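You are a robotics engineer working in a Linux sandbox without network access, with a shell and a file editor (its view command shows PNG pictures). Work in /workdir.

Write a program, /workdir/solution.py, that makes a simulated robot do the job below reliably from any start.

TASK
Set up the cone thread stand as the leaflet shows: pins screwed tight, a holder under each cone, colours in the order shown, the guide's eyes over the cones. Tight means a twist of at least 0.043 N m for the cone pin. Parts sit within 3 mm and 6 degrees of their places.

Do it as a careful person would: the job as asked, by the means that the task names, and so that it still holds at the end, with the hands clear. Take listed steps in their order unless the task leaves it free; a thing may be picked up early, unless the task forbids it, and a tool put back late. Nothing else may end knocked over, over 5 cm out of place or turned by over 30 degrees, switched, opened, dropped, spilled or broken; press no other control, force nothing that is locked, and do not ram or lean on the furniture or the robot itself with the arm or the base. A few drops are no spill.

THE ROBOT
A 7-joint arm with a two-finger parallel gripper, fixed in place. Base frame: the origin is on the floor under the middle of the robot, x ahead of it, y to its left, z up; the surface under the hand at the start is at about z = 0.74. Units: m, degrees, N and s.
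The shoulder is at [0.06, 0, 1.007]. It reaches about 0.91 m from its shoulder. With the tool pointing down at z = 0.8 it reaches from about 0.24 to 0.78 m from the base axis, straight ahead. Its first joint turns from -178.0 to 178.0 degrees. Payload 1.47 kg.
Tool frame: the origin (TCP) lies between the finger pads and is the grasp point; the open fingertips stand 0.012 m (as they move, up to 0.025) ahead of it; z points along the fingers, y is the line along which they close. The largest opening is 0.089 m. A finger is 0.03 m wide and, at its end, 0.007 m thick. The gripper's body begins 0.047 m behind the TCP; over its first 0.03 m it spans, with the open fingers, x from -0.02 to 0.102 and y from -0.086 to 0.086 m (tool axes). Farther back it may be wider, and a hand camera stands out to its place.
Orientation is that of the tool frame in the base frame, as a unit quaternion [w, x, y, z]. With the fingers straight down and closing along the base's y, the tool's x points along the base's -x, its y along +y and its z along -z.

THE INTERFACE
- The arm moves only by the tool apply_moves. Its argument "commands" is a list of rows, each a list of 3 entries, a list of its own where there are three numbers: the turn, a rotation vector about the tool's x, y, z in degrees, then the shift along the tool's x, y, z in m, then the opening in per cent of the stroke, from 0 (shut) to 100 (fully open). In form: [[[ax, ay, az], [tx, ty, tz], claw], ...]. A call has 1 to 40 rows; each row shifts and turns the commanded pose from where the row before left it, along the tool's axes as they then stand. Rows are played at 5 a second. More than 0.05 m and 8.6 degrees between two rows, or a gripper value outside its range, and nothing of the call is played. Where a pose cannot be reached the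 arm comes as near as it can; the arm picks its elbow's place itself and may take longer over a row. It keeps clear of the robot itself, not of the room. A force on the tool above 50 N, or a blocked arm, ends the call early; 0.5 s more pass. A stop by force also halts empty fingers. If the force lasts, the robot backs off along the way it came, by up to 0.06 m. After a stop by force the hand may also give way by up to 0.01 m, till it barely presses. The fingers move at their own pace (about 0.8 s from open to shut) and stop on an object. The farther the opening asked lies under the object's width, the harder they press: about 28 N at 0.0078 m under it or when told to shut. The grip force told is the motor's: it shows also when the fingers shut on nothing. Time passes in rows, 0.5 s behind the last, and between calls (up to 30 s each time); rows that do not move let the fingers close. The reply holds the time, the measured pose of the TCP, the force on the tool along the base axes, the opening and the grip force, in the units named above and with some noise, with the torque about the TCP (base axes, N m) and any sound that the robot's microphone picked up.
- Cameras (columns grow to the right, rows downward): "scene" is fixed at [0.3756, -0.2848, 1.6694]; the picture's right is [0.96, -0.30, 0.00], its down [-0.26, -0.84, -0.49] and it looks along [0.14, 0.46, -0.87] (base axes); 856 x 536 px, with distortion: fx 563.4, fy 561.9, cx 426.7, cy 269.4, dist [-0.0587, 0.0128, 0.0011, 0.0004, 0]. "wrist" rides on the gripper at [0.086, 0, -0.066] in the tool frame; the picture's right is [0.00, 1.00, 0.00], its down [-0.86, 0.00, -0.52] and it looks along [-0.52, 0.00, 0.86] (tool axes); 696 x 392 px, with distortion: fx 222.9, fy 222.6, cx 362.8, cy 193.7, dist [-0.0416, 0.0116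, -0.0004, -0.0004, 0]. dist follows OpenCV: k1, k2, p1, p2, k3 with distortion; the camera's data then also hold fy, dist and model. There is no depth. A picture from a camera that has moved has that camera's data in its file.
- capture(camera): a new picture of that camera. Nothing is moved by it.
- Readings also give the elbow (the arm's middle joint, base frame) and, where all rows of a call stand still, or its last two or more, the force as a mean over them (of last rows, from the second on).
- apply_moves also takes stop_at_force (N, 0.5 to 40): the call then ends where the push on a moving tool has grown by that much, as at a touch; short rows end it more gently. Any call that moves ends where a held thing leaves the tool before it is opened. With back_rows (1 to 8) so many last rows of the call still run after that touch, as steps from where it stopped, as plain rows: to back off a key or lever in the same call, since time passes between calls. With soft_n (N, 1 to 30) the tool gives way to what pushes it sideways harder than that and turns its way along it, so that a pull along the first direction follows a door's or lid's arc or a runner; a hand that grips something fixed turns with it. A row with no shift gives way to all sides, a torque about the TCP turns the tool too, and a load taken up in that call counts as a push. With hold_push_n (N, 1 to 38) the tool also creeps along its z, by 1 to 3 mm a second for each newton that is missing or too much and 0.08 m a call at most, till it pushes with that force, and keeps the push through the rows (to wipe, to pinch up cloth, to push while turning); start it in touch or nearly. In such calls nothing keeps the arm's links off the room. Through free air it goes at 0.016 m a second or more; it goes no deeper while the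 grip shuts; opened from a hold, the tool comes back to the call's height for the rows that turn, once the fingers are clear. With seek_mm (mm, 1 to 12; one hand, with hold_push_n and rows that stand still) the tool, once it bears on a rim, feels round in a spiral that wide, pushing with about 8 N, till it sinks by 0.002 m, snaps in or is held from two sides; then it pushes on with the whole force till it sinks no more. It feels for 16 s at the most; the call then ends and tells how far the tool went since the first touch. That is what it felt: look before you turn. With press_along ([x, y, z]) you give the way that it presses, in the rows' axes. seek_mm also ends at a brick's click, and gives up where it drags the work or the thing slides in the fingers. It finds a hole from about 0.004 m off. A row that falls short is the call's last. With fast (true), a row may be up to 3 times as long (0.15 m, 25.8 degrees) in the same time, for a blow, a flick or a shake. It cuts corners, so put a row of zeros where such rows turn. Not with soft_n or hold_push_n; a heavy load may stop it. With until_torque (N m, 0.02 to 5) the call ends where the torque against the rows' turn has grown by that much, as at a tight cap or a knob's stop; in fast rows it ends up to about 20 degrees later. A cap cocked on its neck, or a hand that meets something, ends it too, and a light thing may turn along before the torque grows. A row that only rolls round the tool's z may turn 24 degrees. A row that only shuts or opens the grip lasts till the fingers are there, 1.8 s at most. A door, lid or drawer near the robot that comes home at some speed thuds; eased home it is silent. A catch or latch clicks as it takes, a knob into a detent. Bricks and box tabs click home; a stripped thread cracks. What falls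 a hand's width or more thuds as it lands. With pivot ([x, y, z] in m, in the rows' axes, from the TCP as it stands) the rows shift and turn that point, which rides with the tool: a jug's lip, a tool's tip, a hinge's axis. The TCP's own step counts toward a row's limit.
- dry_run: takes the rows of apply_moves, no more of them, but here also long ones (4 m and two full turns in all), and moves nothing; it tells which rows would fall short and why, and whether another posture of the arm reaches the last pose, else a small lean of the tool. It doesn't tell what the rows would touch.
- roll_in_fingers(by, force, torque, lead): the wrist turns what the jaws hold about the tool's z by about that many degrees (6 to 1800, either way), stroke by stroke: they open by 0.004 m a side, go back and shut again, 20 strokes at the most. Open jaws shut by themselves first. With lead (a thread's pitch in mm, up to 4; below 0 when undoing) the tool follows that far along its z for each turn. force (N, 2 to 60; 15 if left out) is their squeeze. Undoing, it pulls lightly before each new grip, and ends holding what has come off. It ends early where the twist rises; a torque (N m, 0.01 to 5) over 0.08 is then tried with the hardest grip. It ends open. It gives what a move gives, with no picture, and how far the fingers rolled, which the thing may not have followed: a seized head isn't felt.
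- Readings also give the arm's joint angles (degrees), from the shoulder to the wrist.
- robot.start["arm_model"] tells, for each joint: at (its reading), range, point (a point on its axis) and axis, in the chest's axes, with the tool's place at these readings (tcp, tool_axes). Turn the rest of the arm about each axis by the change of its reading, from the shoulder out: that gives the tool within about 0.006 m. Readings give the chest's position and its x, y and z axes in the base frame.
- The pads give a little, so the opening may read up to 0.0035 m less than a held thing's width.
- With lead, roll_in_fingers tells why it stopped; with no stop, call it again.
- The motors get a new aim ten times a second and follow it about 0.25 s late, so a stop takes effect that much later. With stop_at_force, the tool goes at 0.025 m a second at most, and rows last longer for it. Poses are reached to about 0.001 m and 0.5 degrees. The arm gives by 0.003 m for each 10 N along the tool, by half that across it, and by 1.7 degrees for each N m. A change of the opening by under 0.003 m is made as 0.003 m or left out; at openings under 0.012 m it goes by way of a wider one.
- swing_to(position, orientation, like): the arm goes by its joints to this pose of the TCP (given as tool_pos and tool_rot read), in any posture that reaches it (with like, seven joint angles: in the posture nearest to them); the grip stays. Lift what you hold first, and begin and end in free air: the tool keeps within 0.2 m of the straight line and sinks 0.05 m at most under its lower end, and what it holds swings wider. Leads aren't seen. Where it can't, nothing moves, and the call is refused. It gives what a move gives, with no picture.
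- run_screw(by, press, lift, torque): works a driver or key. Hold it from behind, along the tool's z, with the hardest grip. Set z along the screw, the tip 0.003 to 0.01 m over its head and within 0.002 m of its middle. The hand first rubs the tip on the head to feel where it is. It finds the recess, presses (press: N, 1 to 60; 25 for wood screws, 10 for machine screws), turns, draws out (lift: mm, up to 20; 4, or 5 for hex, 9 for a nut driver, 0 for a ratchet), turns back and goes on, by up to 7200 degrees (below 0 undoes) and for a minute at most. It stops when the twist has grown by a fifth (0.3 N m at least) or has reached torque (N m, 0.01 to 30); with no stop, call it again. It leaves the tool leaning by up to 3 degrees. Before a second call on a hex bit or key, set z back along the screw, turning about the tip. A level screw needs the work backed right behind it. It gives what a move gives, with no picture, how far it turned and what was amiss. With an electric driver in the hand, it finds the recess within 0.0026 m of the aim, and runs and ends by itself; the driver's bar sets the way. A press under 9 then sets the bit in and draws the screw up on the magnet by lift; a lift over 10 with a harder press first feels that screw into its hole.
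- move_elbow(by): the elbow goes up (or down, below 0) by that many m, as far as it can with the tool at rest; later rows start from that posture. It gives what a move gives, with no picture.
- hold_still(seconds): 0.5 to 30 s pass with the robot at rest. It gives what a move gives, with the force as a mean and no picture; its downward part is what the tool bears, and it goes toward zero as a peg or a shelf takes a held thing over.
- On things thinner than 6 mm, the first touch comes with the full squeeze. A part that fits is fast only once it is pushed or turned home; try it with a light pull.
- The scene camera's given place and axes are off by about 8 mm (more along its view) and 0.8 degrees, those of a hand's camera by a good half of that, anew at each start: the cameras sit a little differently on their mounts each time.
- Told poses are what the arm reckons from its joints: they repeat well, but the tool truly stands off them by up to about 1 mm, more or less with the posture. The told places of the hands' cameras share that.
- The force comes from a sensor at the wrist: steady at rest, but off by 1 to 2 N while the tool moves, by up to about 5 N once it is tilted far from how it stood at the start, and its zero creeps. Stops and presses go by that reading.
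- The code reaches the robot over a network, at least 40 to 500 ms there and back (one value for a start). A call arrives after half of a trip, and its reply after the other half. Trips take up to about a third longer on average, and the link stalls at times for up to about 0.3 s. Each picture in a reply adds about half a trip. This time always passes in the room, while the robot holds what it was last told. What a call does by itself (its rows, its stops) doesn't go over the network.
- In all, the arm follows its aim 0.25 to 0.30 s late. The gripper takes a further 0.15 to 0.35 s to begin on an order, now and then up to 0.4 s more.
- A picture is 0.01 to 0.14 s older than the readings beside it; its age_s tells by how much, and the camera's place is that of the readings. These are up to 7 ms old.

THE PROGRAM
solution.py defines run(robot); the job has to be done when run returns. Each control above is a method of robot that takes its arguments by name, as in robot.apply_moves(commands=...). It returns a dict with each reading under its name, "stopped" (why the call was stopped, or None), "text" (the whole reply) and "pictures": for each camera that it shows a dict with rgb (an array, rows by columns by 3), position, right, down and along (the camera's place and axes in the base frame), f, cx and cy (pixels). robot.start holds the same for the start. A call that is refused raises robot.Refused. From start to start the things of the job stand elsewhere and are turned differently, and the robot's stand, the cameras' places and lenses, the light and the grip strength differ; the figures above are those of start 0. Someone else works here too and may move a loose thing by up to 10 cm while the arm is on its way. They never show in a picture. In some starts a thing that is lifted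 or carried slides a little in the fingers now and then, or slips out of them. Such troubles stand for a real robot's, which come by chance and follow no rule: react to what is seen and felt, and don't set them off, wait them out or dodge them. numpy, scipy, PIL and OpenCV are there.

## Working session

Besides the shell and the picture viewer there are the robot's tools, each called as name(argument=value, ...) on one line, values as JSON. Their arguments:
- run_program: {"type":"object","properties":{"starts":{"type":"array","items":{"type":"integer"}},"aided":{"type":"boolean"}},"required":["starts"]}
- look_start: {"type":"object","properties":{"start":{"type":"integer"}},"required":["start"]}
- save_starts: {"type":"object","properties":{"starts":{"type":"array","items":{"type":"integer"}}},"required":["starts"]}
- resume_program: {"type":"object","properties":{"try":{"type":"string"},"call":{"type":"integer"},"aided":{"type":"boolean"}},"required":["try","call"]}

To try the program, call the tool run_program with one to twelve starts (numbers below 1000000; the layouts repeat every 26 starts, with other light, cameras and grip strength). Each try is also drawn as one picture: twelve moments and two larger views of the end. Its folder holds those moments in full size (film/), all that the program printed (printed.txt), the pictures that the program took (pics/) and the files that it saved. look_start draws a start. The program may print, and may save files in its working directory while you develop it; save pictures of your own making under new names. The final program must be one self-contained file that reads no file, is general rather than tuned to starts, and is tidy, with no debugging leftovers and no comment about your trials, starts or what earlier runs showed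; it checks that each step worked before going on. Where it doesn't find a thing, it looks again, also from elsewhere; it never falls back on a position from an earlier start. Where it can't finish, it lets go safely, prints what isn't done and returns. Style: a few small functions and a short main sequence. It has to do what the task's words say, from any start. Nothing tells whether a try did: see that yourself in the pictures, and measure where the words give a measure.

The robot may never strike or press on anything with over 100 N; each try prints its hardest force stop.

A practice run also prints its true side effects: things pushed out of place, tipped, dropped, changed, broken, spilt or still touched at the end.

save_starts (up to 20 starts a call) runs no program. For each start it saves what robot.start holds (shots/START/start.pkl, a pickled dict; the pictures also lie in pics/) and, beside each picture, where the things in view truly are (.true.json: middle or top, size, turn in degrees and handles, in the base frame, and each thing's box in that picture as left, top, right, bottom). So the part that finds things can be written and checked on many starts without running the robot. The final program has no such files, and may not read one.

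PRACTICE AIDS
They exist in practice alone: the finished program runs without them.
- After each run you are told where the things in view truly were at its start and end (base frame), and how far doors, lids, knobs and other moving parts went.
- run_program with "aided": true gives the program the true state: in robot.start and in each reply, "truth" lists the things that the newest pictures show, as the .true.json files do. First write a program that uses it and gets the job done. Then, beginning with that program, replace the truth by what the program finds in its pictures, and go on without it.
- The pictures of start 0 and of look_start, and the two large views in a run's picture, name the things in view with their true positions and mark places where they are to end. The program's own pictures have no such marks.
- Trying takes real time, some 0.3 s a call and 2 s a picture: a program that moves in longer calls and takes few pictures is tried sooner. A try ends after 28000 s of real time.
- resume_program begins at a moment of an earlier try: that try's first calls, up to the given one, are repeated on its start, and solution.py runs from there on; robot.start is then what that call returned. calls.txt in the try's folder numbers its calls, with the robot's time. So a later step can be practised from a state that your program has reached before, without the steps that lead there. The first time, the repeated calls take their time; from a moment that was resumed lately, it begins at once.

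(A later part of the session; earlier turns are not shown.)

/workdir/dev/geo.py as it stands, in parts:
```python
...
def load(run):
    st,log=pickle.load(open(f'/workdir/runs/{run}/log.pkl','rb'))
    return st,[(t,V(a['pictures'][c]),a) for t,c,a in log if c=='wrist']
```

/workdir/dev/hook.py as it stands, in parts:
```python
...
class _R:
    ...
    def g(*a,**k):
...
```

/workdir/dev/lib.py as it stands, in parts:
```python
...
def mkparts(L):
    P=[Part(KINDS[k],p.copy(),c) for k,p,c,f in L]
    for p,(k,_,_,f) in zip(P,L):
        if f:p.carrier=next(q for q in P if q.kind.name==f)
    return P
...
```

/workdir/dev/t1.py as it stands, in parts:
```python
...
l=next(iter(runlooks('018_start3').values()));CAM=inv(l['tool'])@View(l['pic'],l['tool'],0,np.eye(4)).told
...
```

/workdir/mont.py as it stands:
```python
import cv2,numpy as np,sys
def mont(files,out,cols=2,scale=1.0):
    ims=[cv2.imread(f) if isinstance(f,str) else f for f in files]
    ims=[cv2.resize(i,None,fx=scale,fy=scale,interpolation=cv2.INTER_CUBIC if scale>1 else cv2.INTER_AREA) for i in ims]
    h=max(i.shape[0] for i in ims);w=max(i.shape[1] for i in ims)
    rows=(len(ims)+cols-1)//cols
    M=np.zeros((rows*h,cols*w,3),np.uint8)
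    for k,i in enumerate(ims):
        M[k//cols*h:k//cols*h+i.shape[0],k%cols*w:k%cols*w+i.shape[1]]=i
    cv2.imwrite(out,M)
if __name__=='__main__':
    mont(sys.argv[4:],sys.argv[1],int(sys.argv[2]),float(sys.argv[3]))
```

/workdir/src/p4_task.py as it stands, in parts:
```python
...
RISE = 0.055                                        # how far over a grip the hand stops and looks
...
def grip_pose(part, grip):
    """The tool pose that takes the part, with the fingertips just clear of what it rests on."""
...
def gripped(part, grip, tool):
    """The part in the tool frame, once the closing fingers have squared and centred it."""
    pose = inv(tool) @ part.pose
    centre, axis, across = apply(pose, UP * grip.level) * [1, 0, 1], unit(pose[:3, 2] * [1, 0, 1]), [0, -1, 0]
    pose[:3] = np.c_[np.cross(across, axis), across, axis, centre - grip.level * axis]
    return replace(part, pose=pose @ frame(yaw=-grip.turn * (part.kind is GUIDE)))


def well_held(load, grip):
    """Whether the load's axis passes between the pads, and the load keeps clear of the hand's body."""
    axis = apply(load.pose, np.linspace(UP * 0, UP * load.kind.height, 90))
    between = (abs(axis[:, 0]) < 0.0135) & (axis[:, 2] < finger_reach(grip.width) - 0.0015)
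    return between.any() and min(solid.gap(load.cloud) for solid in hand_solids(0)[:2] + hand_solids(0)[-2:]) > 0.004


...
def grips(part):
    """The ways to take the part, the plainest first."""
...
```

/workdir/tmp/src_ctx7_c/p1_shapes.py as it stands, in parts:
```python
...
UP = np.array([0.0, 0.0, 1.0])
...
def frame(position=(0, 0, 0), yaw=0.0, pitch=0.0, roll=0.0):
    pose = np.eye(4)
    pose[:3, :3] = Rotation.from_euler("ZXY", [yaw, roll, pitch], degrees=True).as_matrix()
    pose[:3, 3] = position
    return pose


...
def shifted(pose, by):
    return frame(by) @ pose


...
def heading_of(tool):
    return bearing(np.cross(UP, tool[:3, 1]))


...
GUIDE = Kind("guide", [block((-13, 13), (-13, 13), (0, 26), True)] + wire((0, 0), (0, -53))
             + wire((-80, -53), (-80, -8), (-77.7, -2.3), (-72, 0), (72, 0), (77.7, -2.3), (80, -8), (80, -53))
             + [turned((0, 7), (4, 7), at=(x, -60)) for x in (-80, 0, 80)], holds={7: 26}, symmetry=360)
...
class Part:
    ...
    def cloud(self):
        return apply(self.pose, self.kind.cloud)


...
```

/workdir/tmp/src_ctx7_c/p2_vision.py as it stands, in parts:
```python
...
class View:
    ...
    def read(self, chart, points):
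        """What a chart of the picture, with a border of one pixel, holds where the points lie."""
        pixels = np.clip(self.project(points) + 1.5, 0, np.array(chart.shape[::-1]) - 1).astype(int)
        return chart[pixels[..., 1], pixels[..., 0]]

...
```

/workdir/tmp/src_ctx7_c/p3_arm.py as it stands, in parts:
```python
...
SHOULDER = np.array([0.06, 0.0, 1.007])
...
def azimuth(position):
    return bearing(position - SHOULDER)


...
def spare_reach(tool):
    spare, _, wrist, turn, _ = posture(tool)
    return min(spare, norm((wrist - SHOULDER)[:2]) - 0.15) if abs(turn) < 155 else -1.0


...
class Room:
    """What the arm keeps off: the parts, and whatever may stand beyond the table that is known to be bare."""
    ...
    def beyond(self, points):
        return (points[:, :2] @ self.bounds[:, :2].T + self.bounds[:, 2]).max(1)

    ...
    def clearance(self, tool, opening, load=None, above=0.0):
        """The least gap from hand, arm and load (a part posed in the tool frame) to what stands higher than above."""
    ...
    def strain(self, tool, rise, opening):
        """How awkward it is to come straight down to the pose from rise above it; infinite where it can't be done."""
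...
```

```bash
cd /workdir && cat src/p3_arm*
```

```text
# ---------------------------------------------------------------- reach and clearance

SHOULDER = np.array([0.06, 0.0, 1.007])
UPPER_ARM, FOREARM, WRIST_OFFSET, HAND_LENGTH = 0.2977, 0.3512, 0.076, 0.247
FOREARM_KINK = np.radians(12.75)
STROKE = 0.089
PAD = 0.010                                         # from the fingertips to the middle of the grip
PIN_WIDTH, PITCH = 0.010, 0.001                     # the pins' width and the pitch of their thread
CLUTTER = 0.08                                      # how high other things may stand round the parts
CRUISE = TABLE + 0.13                               # the empty hand stays above the standing cones
ALOFT = TABLE + 0.29                                # above the leaflet


def azimuth(position):
    return bearing(position - SHOULDER)


def posture(tool):
    """For the arm with its elbow up: spare reach, elbow, wrist, the last joint's turn and the wrist's bend."""
    axis = tool[:3, 2]
    neck = tool[:3, 3] - HAND_LENGTH * axis
    forearm = outward = neck - SHOULDER
    for _ in range(4):
        side = unit(forearm - (forearm @ axis) * axis)
        sense = np.sign(side @ outward)
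        wrist = neck - WRIST_OFFSET * sense * side
        span, line = norm(wrist - SHOULDER), unit(wrist - SHOULDER)
        above = unit(UP - line[2] * line)
        bend = np.arccos(min(1.0, (FOREARM ** 2 + span ** 2 - UPPER_ARM ** 2) / (2 * FOREARM * span)))
        forearm = np.cos(bend + FOREARM_KINK) * line - np.sin(bend + FOREARM_KINK) * above
    elbow = wrist - FOREARM * (np.cos(bend) * line - np.sin(bend) * above)
    return (UPPER_ARM + FOREARM - span, elbow, wrist, bearing(sense * side @ tool[:3, :2]),
            sense * np.degrees(np.arccos(np.clip(forearm @ axis, -1, 1))))


def spare_reach(tool):
    spare, _, wrist, turn, _ = posture(tool)
    return min(spare, norm((wrist - SHOULDER)[:2]) - 0.15) if abs(turn) < 155 else -1.0


def within_reach(tool):
    """The pose, drawn towards the robot as far as is needed."""
    inward = unit((SHOULDER - tool[:3, 3]) * [1, 1, 0])
    for _ in range(8):
        tool = shifted(tool, inward * max(0.0, 0.015 - posture(tool)[0]))
    return tool


def link_gap(points, a, b):
    share = np.clip((points - a) @ (b - a) / norm(b - a) ** 2, 0, 1)
    return norm(points - a - share[:, None] * (b - a), axis=1).min()


def corners(tool, solids):
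    return apply(tool, np.vstack([solid.corners for solid in solids]))


def lowest_point(tool, opening, load=None):
    lowest = corners(tool, hand_solids(round(opening / MM)))[:, 2].min()
    return min(lowest, apply(tool, load.cloud)[:, 2].min()) if load else lowest


def arc(start, goal, step):
    """Poses a step apart from start to goal: round the shoulder, little tilted and within the last joint's range."""
    def polar(tool):
        around = azimuth(tool[:3, 3])
        return np.array([around, norm(tool[:2, 3] - SHOULDER[:2]), tool[2, 3],
                         wrap(heading_of(tool) - around), tilt_of(tool), roll_of(tool)])

    keys, poses = np.array([polar(start)] * 2 + [polar(goal)] * 2), [start]
    if abs(keys[1, 3] - keys[2, 3]) > 20:
        keys[1:3, 4:] = keys[1:3, 4:].clip([-15, 0], [30, 0])
    for a, b in zip(keys, keys[1:]):
        change = b - a
        length = norm([np.radians(change[0]) * max(a[1], b[1]), change[1], change[2]])
        count = int(max(length / step, norm([change[0] + change[3], *change[4:]]) / 7.5) + 0.95)
        for around, radius, z, turn, *lean in np.linspace(a, b, count + 1)[1:]:
            poses.append(hand([*(SHOULDER[:2] + radius * frame(yaw=around)[:2, 0]), z], around + turn, *lean))
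    return poses


class Room:
    """What the arm keeps off: the parts, and whatever may stand beyond the table that is known to be bare."""

    def __init__(self, parts, bare, mishaps=()):
        self.parts, self.bounds, self.mishaps, self.strains = parts, ConvexHull(bare).equations, mishaps, {}
        self.cloud = np.vstack([np.zeros((1, 3))] + [part.cloud for part in parts])
        self.floor = KDTree(self.cloud[:, :2])

    def beyond(self, points):
        return (points[:, :2] @ self.bounds[:, :2].T + self.bounds[:, 2]).max(1)

    def headroom(self, points):
        return (points[:, 2] - support(points, self.parts) - (2 * self.beyond(points) - 0.06).clip(0, CLUTTER)).min()

    def clearance(self, tool, opening, load=None, above=0.0):
        """The least gap from hand, arm and load (a part posed in the tool frame) to what stands higher than above."""
        elbow, wrist = posture(tool)[1:3]
        neck, solids = tool[:3, 3] - HAND_LENGTH * tool[:3, 2], hand_solids(round(opening / MM))
        gaps = [self.headroom(corners(tool, solids[:2] + solids[-2:])), self.headroom(wrist[None]) - 0.055]
        cloud = self.cloud[(self.cloud[:, 2] > above) & (norm(self.cloud - tool[:3, 3], axis=1) < 0.45)]
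        if len(cloud):
            gaps += [link_gap(cloud, neck, wrist) - 0.06, link_gap(cloud, wrist, elbow) - 0.075]
        bodies = [(tool, solid) for solid in solids]
        if load:
            gaps.append(self.headroom(apply(tool, load.cloud)))
            bodies += [(tool @ load.pose, solid) for solid in load.kind.solids]
        return min(gaps + [solid.gap(apply(inv(pose), cloud)) for pose, solid in bodies])

    def strain(self, tool, rise, opening):
        """How awkward it is to come straight down to the pose from rise above it; infinite where it can't be done."""
        key = *np.round(tool[:3].ravel(), 3), rise, opening
        if key not in self.strains:
            spare, gap = min(spare_reach(tool), spare_reach(shifted(tool, UP * rise))), 0.04
            points = corners(tool, hand_solids(round(opening / MM)))
            free = spare > 0.004 and (points[:, 2] - support(points, self.parts)).min() > 0.001
            for height in (0, 0.025, 0.05, 0.08, 0.12):
                pose = shifted(tool, UP * height)
                if free and gap > 0.003:
                    pose = pose if height < rise else within_reach(pose)
                    gap = min(gap, self.clearance(pose, opening, above=points[:, 2].min()))
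            turn, bend = posture(tool)[3:]          # a nearly straight wrist may flip over
            cost = 0.012 / spare + 0.02 / gap + (turn / 150) ** 2 + np.clip(8 - bend / 3, 0, 6)
            cost += 3 * sum(close(tool, pose, 0.1, 10) for pose in self.mishaps)
            self.strains[key] = cost if free and gap > 0.003 else np.inf
        return self.strains[key]

    def route(self, start, goal, opening, load=None):
        """A way from start to goal: over the parts for the empty hand, low and round them with a load."""
        floor, gap, step = (TABLE + 0.03, 0.02, 0.025) if load else (CRUISE, 0.03, 0.04)
        if load and any(part.lost for part in self.parts):
            floor = ALOFT - 0.07

        def lifted(pose):
            rise = floor - lowest_point(pose, opening, load)
            pose = shifted(pose, UP * (rise if load else max(rise, 0.0)))
            while pose[2, 3] < TABLE + 0.4 and self.clearance(within_reach(pose), opening, load) < gap:
                pose = shifted(pose, UP * 0.015)
            return pose

        def risk(way):
            places = np.array([pose[:3, 3] for pose in way])
            length = norm(np.diff(places[:, :2], axis=0), axis=1).sum()
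            return (places[:, 2] + 2 * (self.beyond(places) + 0.04).clip(0)).mean() + 0.1 * length

        straight = arc(start, goal, step)
        places = np.array([pose[:3, 3] for pose in straight])
        shares = norm((places - places[0])[:, :2], axis=1) / (norm((places[-1] - places[0])[:2]) + 1e-9)
        asides = np.sin(np.pi * shares)[:, None] * np.cross(UP, places[-1] - places[0])
        way = min(([lifted(shifted(pose, bulge * aside)) for pose, aside in zip(straight, asides)]
                   for bulge in ((0, -0.15, 0.15, -0.3, 0.3) if load else (0,))), key=risk)
        heights = maximum_filter1d([pose[2, 3] for pose in way], 3)
        return [within_reach(shifted(pose, UP * (height - pose[2, 3]))) for pose, height in zip(way, heights)] + [goal]


# ---------------------------------------------------------------- the arm

class Arm:
    """The robot, moved by absolute poses."""

    def __init__(self, robot):
        self.robot, self.state, self.claw = robot, robot.start, 100.0

    @property
    def tool(self):
        pose = frame(self.state["tool_pos"])
        pose[:3, :3] = Rotation.from_quat(np.roll(self.state["tool_rot"], -1)).as_matrix()
        return pose

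    @property
    def opening(self):
        return self.state["grip_width"]

    def still(self, count=1):
        return [[[0, 0, 0], [0, 0, 0], self.claw]] * count

    def play(self, rows, **options):
        """Plays the rows; returns why they were stopped, if so."""
        for first in range(0, len(rows), 40):
            self.state = self.robot.apply_moves(commands=rows[first:first + 40], **options)
            if self.state["stopped"]:
                return self.state["stopped"]
        return None

    def rows(self, poses, step=0.045, turn_step=8.4):
        rows, aim = [], self.tool
        for pose in poses:
            turn = Rotation.from_matrix(aim[:3, :3].T @ pose[:3, :3]).as_rotvec()
            shift = pose[:3, 3] - aim[:3, 3]
            count = int(max(norm(shift) / step, np.degrees(norm(turn)) / turn_step)) + 1
            for _ in range(count):
                change = np.r_[shift @ aim[:3, :3], turn] / count
                rows.append([np.degrees(change[3:]).tolist(), change[:3].tolist(), self.claw])
                aim = aim @ nudge(change)
        return rows

    def follow(self, poses, step=0.045, **options):
        """Goes through the poses and comes to rest; returns why it was stopped, if so."""
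        return self.play(self.rows(poses, step) + self.still(2), **options)

    def can_follow(self, poses):
        sample = poses[::-1][::len(poses) // 41 + 1][::-1]
        return not self.robot.dry_run(commands=self.rows(sample, 1, 180)).get("would fall short")

    def press(self, count, **options):
        """Pushes gently down for so many rows."""
        self.play(self.still(count), hold_push_n=8, press_along=(-UP @ self.tool[:3, :3]).tolist(), **options)

    def wind(self, angle, tilt):
        """Turns clockwise about the plumb line through the pads, following the pins' thread."""
        count = int(np.ceil(abs(angle) / (8 if tilt else 20)))
        down, pads = -UP @ hand((0, 0, 0), 0, tilt)[:3, :3], UP * (finger_reach(PIN_WIDTH) - PAD)
        turn = np.round(down * angle / count, 6)
        shift = pads - Rotation.from_rotvec(turn, degrees=True).apply(pads) + turn / 360 * PITCH
        self.play([[turn.tolist(), shift.tolist(), self.claw]] * count + self.still(2))

    def twist(self, about):
        """The torque against a clockwise turn about the plumb line through a point."""
        return self.state["moment"][2] - np.cross(about - self.tool[:3, 3], self.state["ft_force"])[2]

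    def grip(self, opening):
        self.claw = 100 * opening / STROKE
        self.play(self.still())

    @property
    def flipped(self):
        return abs(self.state["joint angles"][4]) > 90 and abs(tilt_of(self.tool)) < 20

    def raise_elbow(self):
        if norm(self.state["elbow"] - posture(self.tool)[1]) > 0.04:
            self.state = self.robot.move_elbow(by=0.1)

    def swing(self, tool):
        """Goes to the pose by the joints, into the posture with the elbow up."""
        around = azimuth(tool[:3, 3])
        like = [around, 10, 0, 100, 0, 75, -wrap(heading_of(tool) - around)]
        turn = np.roll(Rotation.from_matrix(tool[:3, :3]).as_quat(), 1)
        try:
            self.state = self.robot.swing_to(position=tool[:3, 3].tolist(), orientation=turn.tolist(), like=like)
        except self.robot.Refused:
            raise Trouble("the arm can't swing to its place") from None
        self.play(self.still(2))
```

```bash
cd /workdir && cat dev/sim2.py; cat dev/mkstate.py; cat dev/hook.py; tail -30 runs/035_start2006/log.txt | cut -c1-200
```

```text
# kinematic stand-in: recovery from random drops
import sys;A2=sys.argv[1:];sys.argv=sys.argv[:1]
exec(open('/workdir/dev/sim.py').read().rsplit('if __na'+'me',1)[0])
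def state(n,i):
    f=KFit(layout(n));f.notes=['']
    for kind,at,*col in STEPS[:i]:
        p=next(p for p in f.parts if p.kind is kind and p.colour==''.join(col) and p.carrier is not f.base)
        p.carrier=f.base;p.pose=shifted(seat_in(f.base,at,kind).goals[0],-UP*THREAD*(kind is PIN))
    kind,at,*col=STEPS[i]
    return f,next(p for p in f.parts if p.kind is kind and p.colour==''.join(col) and p.carrier is not f.base),seat_in(f.base,at,kind)
def drop(f,p,place,rng,lean):
    room=f.room(p);tree=KDTree(room.cloud[room.cloud[:,2]>TABLE+.03,:2])
    for _ in range(500):
        c=p.position+rng.random()*(place.goals[0][:3,3]-p.position)+rng.normal(0,.05,3);R=frame((0,0,0),rng.random()*360,lean)
        pts=apply(R,p.kind.cloud);sh=np.r_[c[:2]-pts.mean(0)[:2],0];su=support(pts+sh,room.parts)
        if np.ptp(su)>0 or tree.query((pts+sh)[:,:2])[0].min()<.006 or room.beyond(pts+sh).max()>.03:continue
        sh[2]=su[0]-pts[:,2].min();p.pose=frame(sh)@R;p.carrier=None;return True
if __name__=='__main__':
  for a in A2:
    kn,lean,cnt=a.split(':');kind=KINDS[kn];res=[]
    for j in range(int(cnt)):
        rng=np.random.default_rng(j);n=int(rng.integers(26));i=int(rng.choice([i for i,s in enumerate(STEPS) if s[0] is kind]))
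        f,p,place=state(n,i)
        if not drop(f,p,place,rng,float(lean)):continue
        t=time.time();m=p.middle;on=p.cloud[:,2].min()>TABLE+.01;rel=wrap(bearing(p.pose[:3,2])-azimuth(m))
        try:
            for _ in range(5):
                if p.carrier is f.base:break
                f.advance(p,place)
            else:f.notes.append('LOOP')
        except Trouble as e:f.notes.append('FAIL '+str(e)[:22])
        print(a,j,f'L{n}.{i} r{norm((m-SHOULDER)[:2]):.2f} rel{rel:.0f}',' on'*int(on),*f.notes,f'gap {f.worst[0]*1e3:.0f} reach {f.reach[0]*1e3:.0f} bend {f.bend:.0f} cpu {time.time()-t:.0f}',flush=True)
# mkstate.py run call firststep : code that restores the program's knowledge at that call (for resume_program)
import sys,pickle,base64
L=pickle.load(open(f'/workdir/runs/{sys.argv[1]}/looks.pkl','rb'));n=int(sys.argv[2])
l=next((l for l in L if l['n']>n),L[-1]);l={k:l[k] for k in('mount','parts','lost','bare')}
print(f'''
import base64 as _b64
_l=_pk.loads(_b64.b64decode({base64.b64encode(pickle.dumps(l))!r}))
def _survey(s):
    s.mount,s.bare=_l['mount'],_l['bare'];s.arm.claw=100*s.arm.opening/STROKE;_S['n']={n}
    for p,(k,pose,c,f),lost in zip(s.parts,_l['parts'],_l['lost']):
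        p.pose,p.lost,p.carrier=pose,lost,f and next(q for q in s.parts if q.kind.name==f)
        if lost:_first.append(p)
_first=[];_eff=Fitter.effort
Fitter.effort=lambda s,p,pl:-1 if p in _first else _eff(s,p,pl)
Bench.survey=_survey;STEPS=STEPS[{sys.argv[3]}:{sys.argv[4] if sys.argv[4:] else ''}]
''')


# DEV HOOKS
import pickle as _pk, time as _tm, traceback as _tb
np.set_printoptions(precision=1,suppress=True,linewidth=250)
_L=open('log.txt','w');_looks=[];_S={'d':0,'b':None,'n':0,'ags':[]}
def _log(*a):
    b=_S['b'];print(f"{b.arm.state['t'] if b else 0:6.1f} #{_S['n']}"+' '*_S['d'],*a,file=_L);_L.flush()
def _ps(p): return f"{p[:3,3]*1e3} h{heading_of(p):.1f} t{tilt_of(p):.1f}"+(f' r{roll_of(p):.0f}' if abs(p[2,1])>.05 else '')
def _pt(p): return f"{p.colour}{p.kind.name}{p.position*1e3} y{bearing(p.pose[:3,0]):.1f} up{np.degrees(np.arccos(np.clip(p.pose[2,2],-1,1))):.0f}"+(' LOST' if p.lost else '')
def _f(a):
    if isinstance(a,Part):return _pt(a)
    if isinstance(a,Place):return 'nowhere' if not a.poses else f"place{a.goals[0][:3,3]*1e3}{'' if a.carrier else ' table up%.0f y%.0f'%(np.degrees(np.arccos(np.clip(a.poses[0][2,2],-1,1))),bearing(np.cross(a.poses[0][:3,1],UP)))}"
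    if isinstance(a,Grip):return f"grip(turn{a.turn:.0f} t{a.tilt} L{a.level*1e3:.0f} o{a.opening*1e3:.0f} s{a.skew} c{a.cost:.1f})"
    if isinstance(a,np.ndarray):return _ps(a) if a.shape==(4,4) else str(a*1e3) if a.shape==(3,) else '.'
    return a.name if isinstance(a,Kind) else f'{a:.3f}' if isinstance(a,float) else str(a) if isinstance(a,(int,str,tuple,bool,np.bool_,np.integer)) else '.'
def _pl(P): return [(p.kind.name,p.pose.copy(),p.colour,p.carrier and p.carrier.kind.name) for p in P]
class _R:
    def __init__(s,r): s.r=r;s.start=r.start;s.Refused=r.Refused
    def __getattr__(s,n):
        def call(**k):
            try:a=getattr(s.r,n)(**k)
            except s.Refused as e:
                _log('!! REFUSED',n,str(e)[:200]);raise
            _S['n']+=1
            if n=='dry_run' and a.get('would fall short'):_log('!! DRY',a['text'][:230])
            if n=='capture':
                b=_S['b'];_looks.append(dict(n=_S['n'],tool=b.arm.tool,opening=b.arm.opening,mount=b.mount,truth=a.get('truth'),load=b.load and (b.load.kind.name,b.load.pose.copy()),parts=_pl(b.parts),lost=[p.lost for p in b.parts],bare=b.bare.copy(),camera=k['camera']))
                _pk.dump(_looks,open('looks.pkl','wb'))
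            elif 'tool_pos' in a:
                p=frame(a['tool_pos']);p[:3,:3]=Rotation.from_quat(np.roll(a['tool_rot'],-1)).as_matrix()
                o={q:v for q,v in k.items() if q in('stop_at_force','seek_mm','until_torque','by','soft_n')}
                ex={q:v for q,v in a.items() if q not in s.start and q not in('pictures','truth','text') and 'mean' not in q and 'joints allow' not in q}
                _log('  .',n[:5],len(k.get('commands',[])),o or '',_ps(p),'F',np.array(a['ft_force']),f"M{a['moment'][2]:.3f} w{a['grip_width']*1e3:.1f} g{a['finger_force']:.0f} J"+','.join('%.0f'%j for j in a['joint angles'])+f" e{norm(a['elbow']-posture(p)[1])*1e3:.0f}",a['stopped'] or '',ex or '')
            return a
        return call
def _wrap(owner,name):
    f=owner[name] if isinstance(owner,dict) else getattr(owner,name)
    def g(*a,**k):
        if name=='search':_S.setdefault('tr',[]).append((_S['n'],'search '+a[1].kind.name))
        _log(name,*[_f(x) for x in a if not isinstance(x,(Bench,View,Room))]);_S['d']+=1;t=_tm.process_time()
        try:
            b=_S['b'];l0=b.load and b.load.pose.copy();P0=[(p.pose.copy(),p.lost) for p in b.parts]
            r=f(*a,**k)
            if name in('check_load',):
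                w=b.arm.tool@b.load.pose;w0=b.arm.tool@l0
                _log('-> load moved',(w[:3,3]-w0[:3,3])*1e3,f'lean {np.degrees(np.arccos(min(1,w[2,2]))):.1f} y{b.load.position[1]*1e3:.1f}',_S['ags'][-10:],[(t['centre'],t['foot_top_z'],t['tilt']) for t in _looks[-1]['truth'] or [] if norm(np.array(t['centre'][:2])-apply(w,UP*b.load.kind.height/2)[:2])<.04 and b.load.kind.name in t['name'].split()[-1] and abs(t['centre'][2]-apply(w,UP*b.load.kind.height/2)[2])<.03],'est mid',apply(w,UP*b.load.kind.height/2)*1e3)
            elif name=='stroke':_log('->',(r*100).round())
            elif name=='lower':_log(f'-> {r*1e3:.1f}')
            elif name=='survey':_log('-> mount',b.mount[:3,3]*1e3,'; '.join(_pt(p) for p in b.parts))
            elif name=='review':_log('->',[_pt(p)+f' by {norm(p.position-q[:3,3])*1e3:.0f}' for p,(q,l) in zip(b.parts,P0) if not p.carrier and (l!=p.lost or norm(p.position-q[:3,3])>.003)],f'cpu{_tm.process_time()-t:.1f}')
            elif name=='sits':_log('->',r,_S['ag'],_pt(_S['ref']))
            elif name=='confirm':_log('->',_pt(a[1]),_S.get('ag'))
            elif name in('scan','locate_fallen'):_log('->',_pt(r),f'score {r.score:.2f} mid',r.middle*1e3,[(t['centre'],t['tilt']) for t in _looks[-1]['truth'] or [] if r.kind.name in t['name'].split()[-1] and norm(t['centre']-r.middle)<.1],f'cpu{_tm.process_time()-t:.1f}')
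            elif name=='search':_log('->',_pt(a[1]),a[1].carrier)
            elif r is not None:_log('->',_f(r) if not isinstance(r,(list,tuple)) else [_f(x) for x in r][:4],f'cpu{_tm.process_time()-t:.1f}')
            return r
        except Trouble as e:
            if not getattr(e,'shown',0):_log('!! TROUBLE',e,_S.get('ag'));e.shown=1;_S.setdefault('tr',[]).append((_S['n'],str(e)))
            raise
        finally:_S['d']-=1
    owner.__setitem__(name,g) if isinstance(owner,dict) else setattr(owner,name,g)
for _c in (Bench,Fitter):
  for _n in list(vars(_c)):
    if _n[0]!='_' and callable(getattr(_c,_n)) and _n not in('others','room','look','update','travel','go','advance','lift','effort','pinch','circle'):_wrap(_c,_n)
for _n in('next_leg','best_stroke'):_wrap(globals(),_n)
_ag=agreement
def agreement(*a):
    r=_ag(*a);_S['ag']=round(float(r),2);_S['ref']=a[1];_S['ags']=_S['ags'][-20:]+[_S['ag']];return r
_init=Bench.__init__
def _i(s,r): _init(s,r);_S['b']=s
Bench.__init__=_i
_run=run
def run(robot):
    t=_tm.process_time()
    try:_run(_R(robot))
    except Exception as e:
        _log(_tb.format_exc() if not isinstance(e,Trouble) else 'END '+repr(e));print('EXC',repr(e)[:100]);robot.hold_still(seconds=2);_S['b'].look()
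    print('cpu',round(_tm.process_time()-t),'troubles',_S.get('tr',[]))
 865.9 #432  set_down place[551.7 215.1 918. ]
 865.9 #432   aim place[551.7 215.1 918. ]
 865.9 #434      . apply 29  [654.9 448.2 835.3] h55.5 t15.2 F [ 0.7  0.6 -0.1] M-0.010 w0.0 g21 J34,54,2,62,4,50,-22 e4 stopped in row 9: the held thing left the tool; the commanded pose is now the m
 871.8 #434    let_go
 871.8 #435       . apply 1  [655.  448.3 835.3] h55.6 t15.2 F [ 0.8  0.6 -0.1] M0.000 w53.6 g0 J34,54,2,62,4,50,-22 e4  
 873.4 #436       . apply 4  [654.6 448.5 890.4] h55.6 t15.2 F [ 0.8  0.8 -0.3] M-0.010 w53.6 g0 J34,51,2,58,4,56,-22 e4  
 874.9 #436    !! TROUBLE the guide slipped out 0.7
 874.9 #436  search guide[657.7 452.2 799.7] y-34.5 up0 LOST
 874.9 #436   scan guide[657.7 452.2 799.7] y-34.5 up0 LOST [657.7 452.2 812.7]
 874.9 #438      . apply 20  [593.7 403.3 985.1] h172.1 t-0.2 F [ 0.6  0.8 -0.8] M-0.010 w88.8 g0 J28,47,20,48,-15,87,-129 e23  
 879.7 #441      . apply 16  [593.1 403.5 985.4] h82.1 t-0.2 F [ 0.6  0.6 -0.6] M-0.010 w88.8 g0 J34,46,7,47,-5,88,-43 e7  
 883.8 #444      . apply 16  [592.9 403.  985.3] h-7.9 t-0.4 F [ 0.6  0.8 -0.4] M-0.010 w88.8 g0 J40,46,-6,48,5,87,43 e6  
 888.0 #447      . apply 16  [593.5 403.4 985.2] h-98.0 t0.1 F [ 0.6  0.5 -0.7] M-0.010 w88.8 g0 J46,47,-19,47,14,88,130 e21  
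 892.1 #448    review . (Kind(name='cone', solids=[<<run_path>.Solid object at 0x7f03d24b4290>, <<run_path>.Solid object at 0x7f03d24b4110>], marks=[<<run_path>.Solid object at 0x7f03d240aba0>], holds
 892.1 #448     -> [] cpu4.4
 892.1 #448    -> guide[629.1 476.4 753.1] y-8.2 up90 LOST score 0.75 mid [630.9 489.2 753.1] [] cpu8.0
 892.1 #448   -> guide[629.1 476.4 753.1] y-8.2 up90 None
 892.1 #448  next_leg guide[629.1 476.4 753.1] y-8.2 up90 place[551.7 215.1 918. ]
 892.1 #448   !! TROUBLE there is no way to take the guide 0.15
 892.1 #448  next_leg guide[629.1 476.4 753.1] y-8.2 up90 place[551.7 215.1 918. ]
 892.1 #448   !! TROUBLE there is no way to take the guide 0.15
 892.1 #448  next_leg guide[629.1 476.4 753.1] y-8.2 up90 place[551.7 215.1 918. ]
 892.1 #448   !! TROUBLE there is no way to take the guide 0.15
 892.1 #448  next_leg guide[629.1 476.4 753.1] y-8.2 up90 place[551.7 215.1 918. ]
 892.1 #448   !! TROUBLE there is no way to take the guide 0.15
 892.1 #448  next_leg guide[629.1 476.4 753.1] y-8.2 up90 place[551.7 215.1 918. ]
 892.1 #448   !! TROUBLE there is no way to take the guide 0.15
 892.1 #448  !! TROUBLE the guide couldn't be fitted 0.15
 892.1 #448 withdraw
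 892.1 #449    . apply 4  [ 567.8  383.7 1054.5] h-98.0 t0.1 F [ 0.4  0.7 -0.4] M-0.010 w88.8 g0 J47,40,-20,48,12,94,130 e20  
```

```bash
cd /workdir && cat > tmp/d1.py <<'E'
exec(open('/workdir/dev/lib.py').read())
L=pickle.load(open('/workdir/runs/035_start2006/looks.pkl','rb'));l=L[-1]
P=mkparts(l['parts']);g=next(p for p in P if p.kind is GUIDE)
print(l['n'],g.pose,l['lost'])
g.pose=frame([.6291,.4764,.7531],-8.2,0,-90)
print(g.pose,g.cloud[:,2].max(),g.middle)
room=Room([p for p in P if p is not g],l['bare'])
print('beyond',room.beyond(g.cloud).max(),'az',azimuth(g.position),norm((g.position-SHOULDER)[:2]))
for gr in grips(g):
    if gr.skew or gr.opening<.05:continue
    t=grip_pose(g,gr);ld=gripped(g,gr,t)
    print(gr.turn,gr.tilt,'h%.0f'%heading_of(t),t[:3,3],'spare %.3f %.3f'%(spare_reach(t),spare_reach(shifted(t,UP*RISE))),'clear %.3f'%room.clearance(t,gr.opening),'strain',room.strain(t,RISE,gr.opening),well_held(ld,gr))
E
OMP_NUM_THREADS=1 python3 tmp/d1.py; cat dev/sim.py
```

```text
448 [[ 0.824  0.567 -0.     0.658]
 [-0.567  0.824  0.001  0.452]
 [ 0.001 -0.001  1.     0.8  ]
 [ 0.     0.     0.     1.   ]] [False, False, False, False, False, False, False, False, True, False, False, False, False]
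[[ 0.99   0.     0.143  0.629]
 [-0.143  0.     0.99   0.476]
 [ 0.    -1.     0.     0.753]
 [ 0.     0.     0.     1.   ]] 0.8197425579386215 [0.631 0.489 0.753]
beyond 0.015124097501718614 az 39.93307934461012 0.7421804160714562
90 0 h82 [0.632 0.498 0.768] spare -0.034 -0.037 clear 0.027 strain inf False
270 0 h-98 [0.632 0.498 0.768] spare -0.034 -0.037 clear 0.027 strain inf False
90 15 h82 [0.632 0.496 0.77 ] spare 0.013 0.012 clear 0.026 strain 1.9103656485142528 False
270 15 h-98 [0.633 0.504 0.77 ] spare -0.090 -0.093 clear 0.025 strain inf True
90 -15 h82 [0.633 0.504 0.77 ] spare -0.090 -0.093 clear -0.020 strain inf True
270 -15 h-98 [0.632 0.496 0.77 ] spare 0.013 0.012 clear 0.026 strain 2.5552145803242254 False
90 30 h82 [0.632 0.494 0.771] spare 0.048 0.050 clear 0.021 strain 1.4505025408443408 False
270 30 h-98 [0.634 0.509 0.771] spare -0.147 -0.149 clear 0.019 strain inf True
90 45 h82 [0.631 0.49  0.77 ] spare 0.063 0.070 clear 0.011 strain 2.451974922446209 True
270 45 h-98 [0.634 0.512 0.77 ] spare -0.200 -0.201 clear -0.019 strain inf True
90 -30 h82 [0.634 0.509 0.771] spare -0.147 -0.149 clear -0.055 strain inf True
270 -30 h-98 [0.632 0.494 0.771] spare 0.048 0.050 clear 0.007 strain 3.483326349431852 False
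90 60 h82 [0.631 0.486 0.767] spare 0.071 0.080 clear -0.005 strain inf True
270 60 h-98 [0.634 0.512 0.767] spare -0.247 -0.245 clear -0.048 strain inf True
# kinematic stand-in: plans and routes on true layouts
import sys;ARGS=sys.argv[1:];sys.argv=sys.argv[:1]
exec(open('/workdir/dev/t1.py').read().split("if __name__")[0])
np.set_printoptions(precision=0,suppress=True,linewidth=200)
class KArm(Arm):
    def __init__(s,b):
        s.b,s.claw,s.pose,s.w,s.t=b,100.,hand(round_shoulder(30,.45,.3),30),.0887,0
    tool=property(lambda s:s.pose);opening=property(lambda s:s.w)
    def follow(s,poses,step=.045,**o):
        b=s.b;n=0
        for p in poses:
            n+=int(max(norm(p[:3,3]-s.pose[:3,3])/step,np.degrees(Rotation.from_matrix(s.pose[:3,:3].T@p[:3,:3]).magnitude())/8.4))+1
            if len(poses)>3:
                b.worst=min(b.worst,(b.room(b.held).clearance(p,s.w,b.load) if p is not poses[-1] else 1,b.what));b.reach=min(b.reach,(spare_reach(p),b.what))
                b.bend=min(b.bend,posture(p)[4])
                if b.load:b.high=max(b.high,apply(p,b.load.cloud)[:,2].min()-TABLE)
            s.pose=p
        s.t+=.2*n+1.2
        if not b.held:s.w=s.claw/100*STROKE
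    def grip(s,o): s.claw=100*o/STROKE;s.w=o or s.b.grip.width;s.t+=1.5
    def raise_elbow(s):pass
    flipped=False
    def can_follow(s,p):return True
class KFit(Fitter):
    def __init__(s,T):
        super().__init__(FakeRobot);s.arm=KArm(s);T=list(T);s.worst=s.reach=(1,'');s.what='';s.high=0;s.notes=[];s.bend=99
        for p in s.parts:
            if not p.carrier:
                t=next(t for t in T if t.kind is p.kind);T.remove(t);s.update(p,t.pose)
    def look(s):return None
    def review(s,*a):pass
    def confirm(s,*a,**k):pass
    def check_load(s,v):pass
    def sits(s,p):return True
    def search(s,p):
        p.lost=False
        if p.pose[2,2]>.7:p.pose=frame([*p.position[:2],TABLE],bearing(p.pose[:3,0]))
    def pinch(s,p):s.pinched=p;s.arm.grip(0)
    def lower(s,tool,start):s.go([tool]);return 0
    def seat(s,tool,place):s.go([tool])
    def take(s,part,grip):
        super().take(part,grip);s.what=f'{part}';s.notes.append(f"{part.kind.name[0].upper()}{grip.tilt or ''}{'s' if grip.skew else ''}{'r%.0f'%roll_of(s.arm.tool) if abs(roll_of(s.arm.tool))>1 else ''}{'' if part.plumb else 'L%.0f'%(grip.level*1e3)}{'n' if grip.opening<grip.width+.02 else ''}:{grip.cost:.0f}")
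    def set_down(s,place):
        s.high=0;super().set_down(place);s.notes[-1]+=f'/{s.high*100:.0f}'+('' if place.carrier else f'>table{tilt_of(s.arm.tool):.0f}')
    def screw(s,pin):
        g,span=best_stroke(pin,s.room(pin));s.reach_round(pin,g);s.notes[-1]+=f'~{span:.0f}'+(f't{g.tilt}' if g.tilt else '');s.let_go();pin.pose=shifted(pin.pose,-UP*THREAD)
def layout(n):
    T=truth_of(f'x_start{n}');tb=pickle.load(open('/workdir/tmp/tables.pkl','rb'))
    if n in tb:T=mkparts(tb[n][1])
    return T
if __name__=='__main__':
  for n in map(int,ARGS):
    T=layout(n);t=time.time()
    try:f=KFit(T)
    except StopIteration:print(n,'incomplete',[p.kind.name for p in T]);continue
    try:
        for st in STEPS:f.fit(*st)
    except Trouble as e:f.notes.append(str(e))
    print(n,*f.notes,f'| gap {f.worst[0]*1e3:.0f} {f.worst[1]} reach {f.reach[0]*1e3:.0f} {f.reach[1]} bend {f.bend:.0f} cpu {time.time()-t:.0f}',flush=True)
```

```bash
cd /workdir && grep -n "def " src/p2_vision.py && sed -n '/^def rests\|^def lying\|^def attitudes/,$p' src/p2_vision.py | head -150
```

```text
18:def tone_maps(rgb):
36:    def __init__(self, picture, tool, opening, mount):
48:    def pose(self):
52:    def eye(self):
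55:    def project(self, points):
64:    def sample(self, pixels, image=None):
68:    def read(self, chart, points):
73:    def shares(self, tone, points, places, yaw):
77:    def evidence(self, tone, parts):
88:    def points_on(self, pixels, heights):
94:    def sees(self, points, parts=(), margin=1.5 * MM):
108:def outline(view, part, others):
127:def match_edges(view, part, others, reach):
143:def misfit(view, pose, edges):
148:def agreement(view, part, others=()):
161:def adjust(place, spread, views, parts, others=(), reaches=(8, 5, 3, 2, 2)):
170:        def misfits(trial):
185:def refine(views, part, spread, others=(), axes=None, **options):
190:    def place(change):
199:def border(x, y, z):
218:def guesses(view, kind):
241:def sighted(view, part, others=(), slack=5, **options):
249:def locate(kind, views, others=()):
266:def distinct(parts, apart, turn):
276:def spine(*heights):
280:def flanks(*rings):
284:def taper(foot, top, count, out=0):
308:def toned_points(views, charts, doubt, random, count):
319:def tumbles(part, views, others, doubt):
327:    def settled(places, turns):
331:    def merits(places, turns):
360:def attitudes(rough):
369:def mistaken(fit, others):
375:def locate_fallen(part, views, others, doubt):
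394:def squared(part, foot):
409:def calibrate(views, base, others, reaches):
413:    def place(change):
def attitudes(rough):
    """The poses from which to fit a part whose tones give its place well, but less so how it is turned."""
    kind, middle = rough.kind, frame(rough.middle)
    if kind in (HOLDER, CONE):
        turns = [(0, 0), (0, 180)] + [(yaw, 100) for yaw in range(0, 360, 45)]
        return [rough.pose] + [middle @ frame((0, 0, 0), *turn) @ frame(-UP * kind.height / 2) for turn in turns]
    return [rough.pose @ frame(yaw=turn) for turn in {PIN: (), MAST: (0, 30, 60), GUIDE: (0,)}[kind]]


def mistaken(fit, others):
    """Whether the fit lies inside a cone or inside another part of its kind."""
    return any(other.kind.solids[0].gap(apply(inv(other.pose), fit.middle[None])) < 0
               for other in others if other.kind in (CONE, fit.kind))


def locate_fallen(part, views, others, doubt):
    """The lost part in its likeliest pose, however it lies or stands, with a score that doubt(places) lowers."""
    kind, roughs = part.kind, [rough for rough in tumbles(part, views, others, doubt) if rough.score > LEAST[part.kind]]
    roughs = distinct(roughs, 0.02, 20 if kind is GUIDE else 180)[:3]
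    found = [replace(rough, score=0.4 * rough.score) for rough in roughs if kind is PIN]    # its outline is faint
    below = frame([*part.position[:2], support(part.position[None], others)[0]], bearing(part.pose[:3, 0]))
    for pose in [below] + [seat.goals[0] for seat in part.seats] + sum(map(attitudes, roughs), []):
        fit = replace(part, pose=pose)
        fit = refine(views, fit, (6, 6, 6, 8, 8, 8), others, frame(fit.middle))
        shares = np.array([view.sees(fit.cloud, others).mean() for view in views])
        fit.score = shares @ [agreement(view, fit, others) for view in views] / max(shares.sum(), 1.5)
        fit.score -= 0.2 * doubt(fit.middle[None])[0] + 20 * max(0.0, TABLE - 0.003 - fit.cloud[:, 2].min())
        found.append(fit)
    found = [replace(fit, score=fit.score - mistaken(fit, others)) for fit in found]
    best = squared(max(found, key=lambda fit: fit.score), part.position)
    gap = (best.cloud[:, 2] - support(best.cloud, others)).min()
    return best if best.plumb or abs(gap) > 0.005 else replace(best, pose=shifted(best.pose, -UP * gap))


def squared(part, foot):
    """The part, plumb or flat where it nearly is, with its y level; the mast stands on its end nearest to foot."""
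    kind, axis = part.kind, part.pose[:3, 2]
    if kind is MAST and axis @ (part.middle - foot + 0.1 * UP) < 0:
        axis = -axis
    lean = np.degrees(np.arccos(np.clip(axis[2], -1, 1)))
    if lean < 5:
        turn = frame(yaw=bearing(part.pose[:3, 0]))
    elif kind is GUIDE:
        return part
    else:
        turn = frame((0, 0, 0), bearing(axis), 90 if kind is PIN and abs(lean - 90) < 8 else lean)
    return replace(part, pose=frame(part.middle) @ turn @ frame(-UP * kind.height / 2))


def calibrate(views, base, others, reaches):
    """The correction of the camera's told place with which the base lies on its edges in all pictures."""
    start, mount = base.pose, views[-1].mount

    def place(change):
        base.pose = start @ nudge([*change[6:8], 0, 0, 0, change[8]])
        for view in views:
            view.mount = mount @ nudge(change)

    adjust(place, [6 * MM] * 3 + [0.015] * 3 + [15 * MM, 15 * MM, 0.03], views, [base], others, reaches)
    return views[-1].mount
```

```bash
cd /workdir && cat dev/e_drop.py; grep -l "guide slipped" runs/*/log.txt; for f in $(grep -l "guide slipped" runs/*/log.txt); do echo $f; grep -A12 "TROUBLE the guide slipped" $f | grep -- "-> guide" | head -2 | cut -c1-160; done
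```

```text
# DEV: drops every part once
_rng=np.random.default_rng(SEED if 'SEED' in globals() else 1);_dropped=set();_trav=Bench.travel
_KINDS=DROPS if 'DROPS' in globals() else ('pin','holder','cone','mast','guide')
def _travel(s,tool,opening=STROKE):
    if s.held and id(s.held) not in _dropped and s.held.kind.name in _KINDS:
        _dropped.add(id(s.held));arm=s.arm;kind=s.held.kind
        way=s.room().route(arm.tool,tool,arm.opening,s.load);k=int(_rng.uniform(.15,.85)*len(way))
        if kind in(HOLDER,CONE) and _rng.random()<(LIE if 'LIE' in globals() else .6):
            spot=next(free_spots(s.held,s.room()));way=None
            for h in _rng.permutation(12)*30:
                t=hand(spot+UP*(.06 if kind is HOLDER else .075),h,62 if kind is HOLDER else 50)
                if s.room().strain(t,.05,.08)<8:way=s.room().route(arm.tool,t,arm.opening,s.load);break
            if way:
                s.go(way);_log('DROP tilted');arm.grip(.085);arm.follow([shifted(arm.tool,UP*.06)]);arm.grip(0);s.go([])
        if way:
            s.go(way[:k]);_log('DROP at',k,'of',len(way),'height',round((apply(arm.tool,s.load.cloud)[:,2].min()-TABLE)*1e3))
            arm.claw=100*(s.grip.width+.012)/STROKE;arm.follow(way[k:k+1]);arm.follow([shifted(arm.tool,UP*.03)]);arm.grip(0);s.go([])
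    _trav(s,tool,opening)
Bench.travel=_travel
runs/026_start6/log.txt
runs/034_start1029/log.txt
runs/035_start2006/log.txt
runs/026_start6/log.txt
1980.9 #873    -> guide[202.6 481.7 754.7] y37.4 up91 LOST score 0.63 mid [194.7 492.  754.6] [([0.194, 0.492, 0.78], 90)] cpu9.4
1980.9 #873   -> guide[202.6 481.7 754.7] y37.4 up91 None
runs/034_start1029/log.txt
1024.9 #528    -> guide[526.8 368.6 742. ] y-134.2 up0 score 0.68 mid [526.8 368.6 755. ] [] cpu5.4
1024.9 #528   -> guide[526.8 368.6 742. ] y-134.2 up0 None
runs/035_start2006/log.txt
 892.1 #448    -> guide[629.1 476.4 753.1] y-8.2 up90 LOST score 0.75 mid [630.9 489.2 753.1] [] cpu8.0
 892.1 #448   -> guide[629.1 476.4 753.1] y-8.2 up90 None
```

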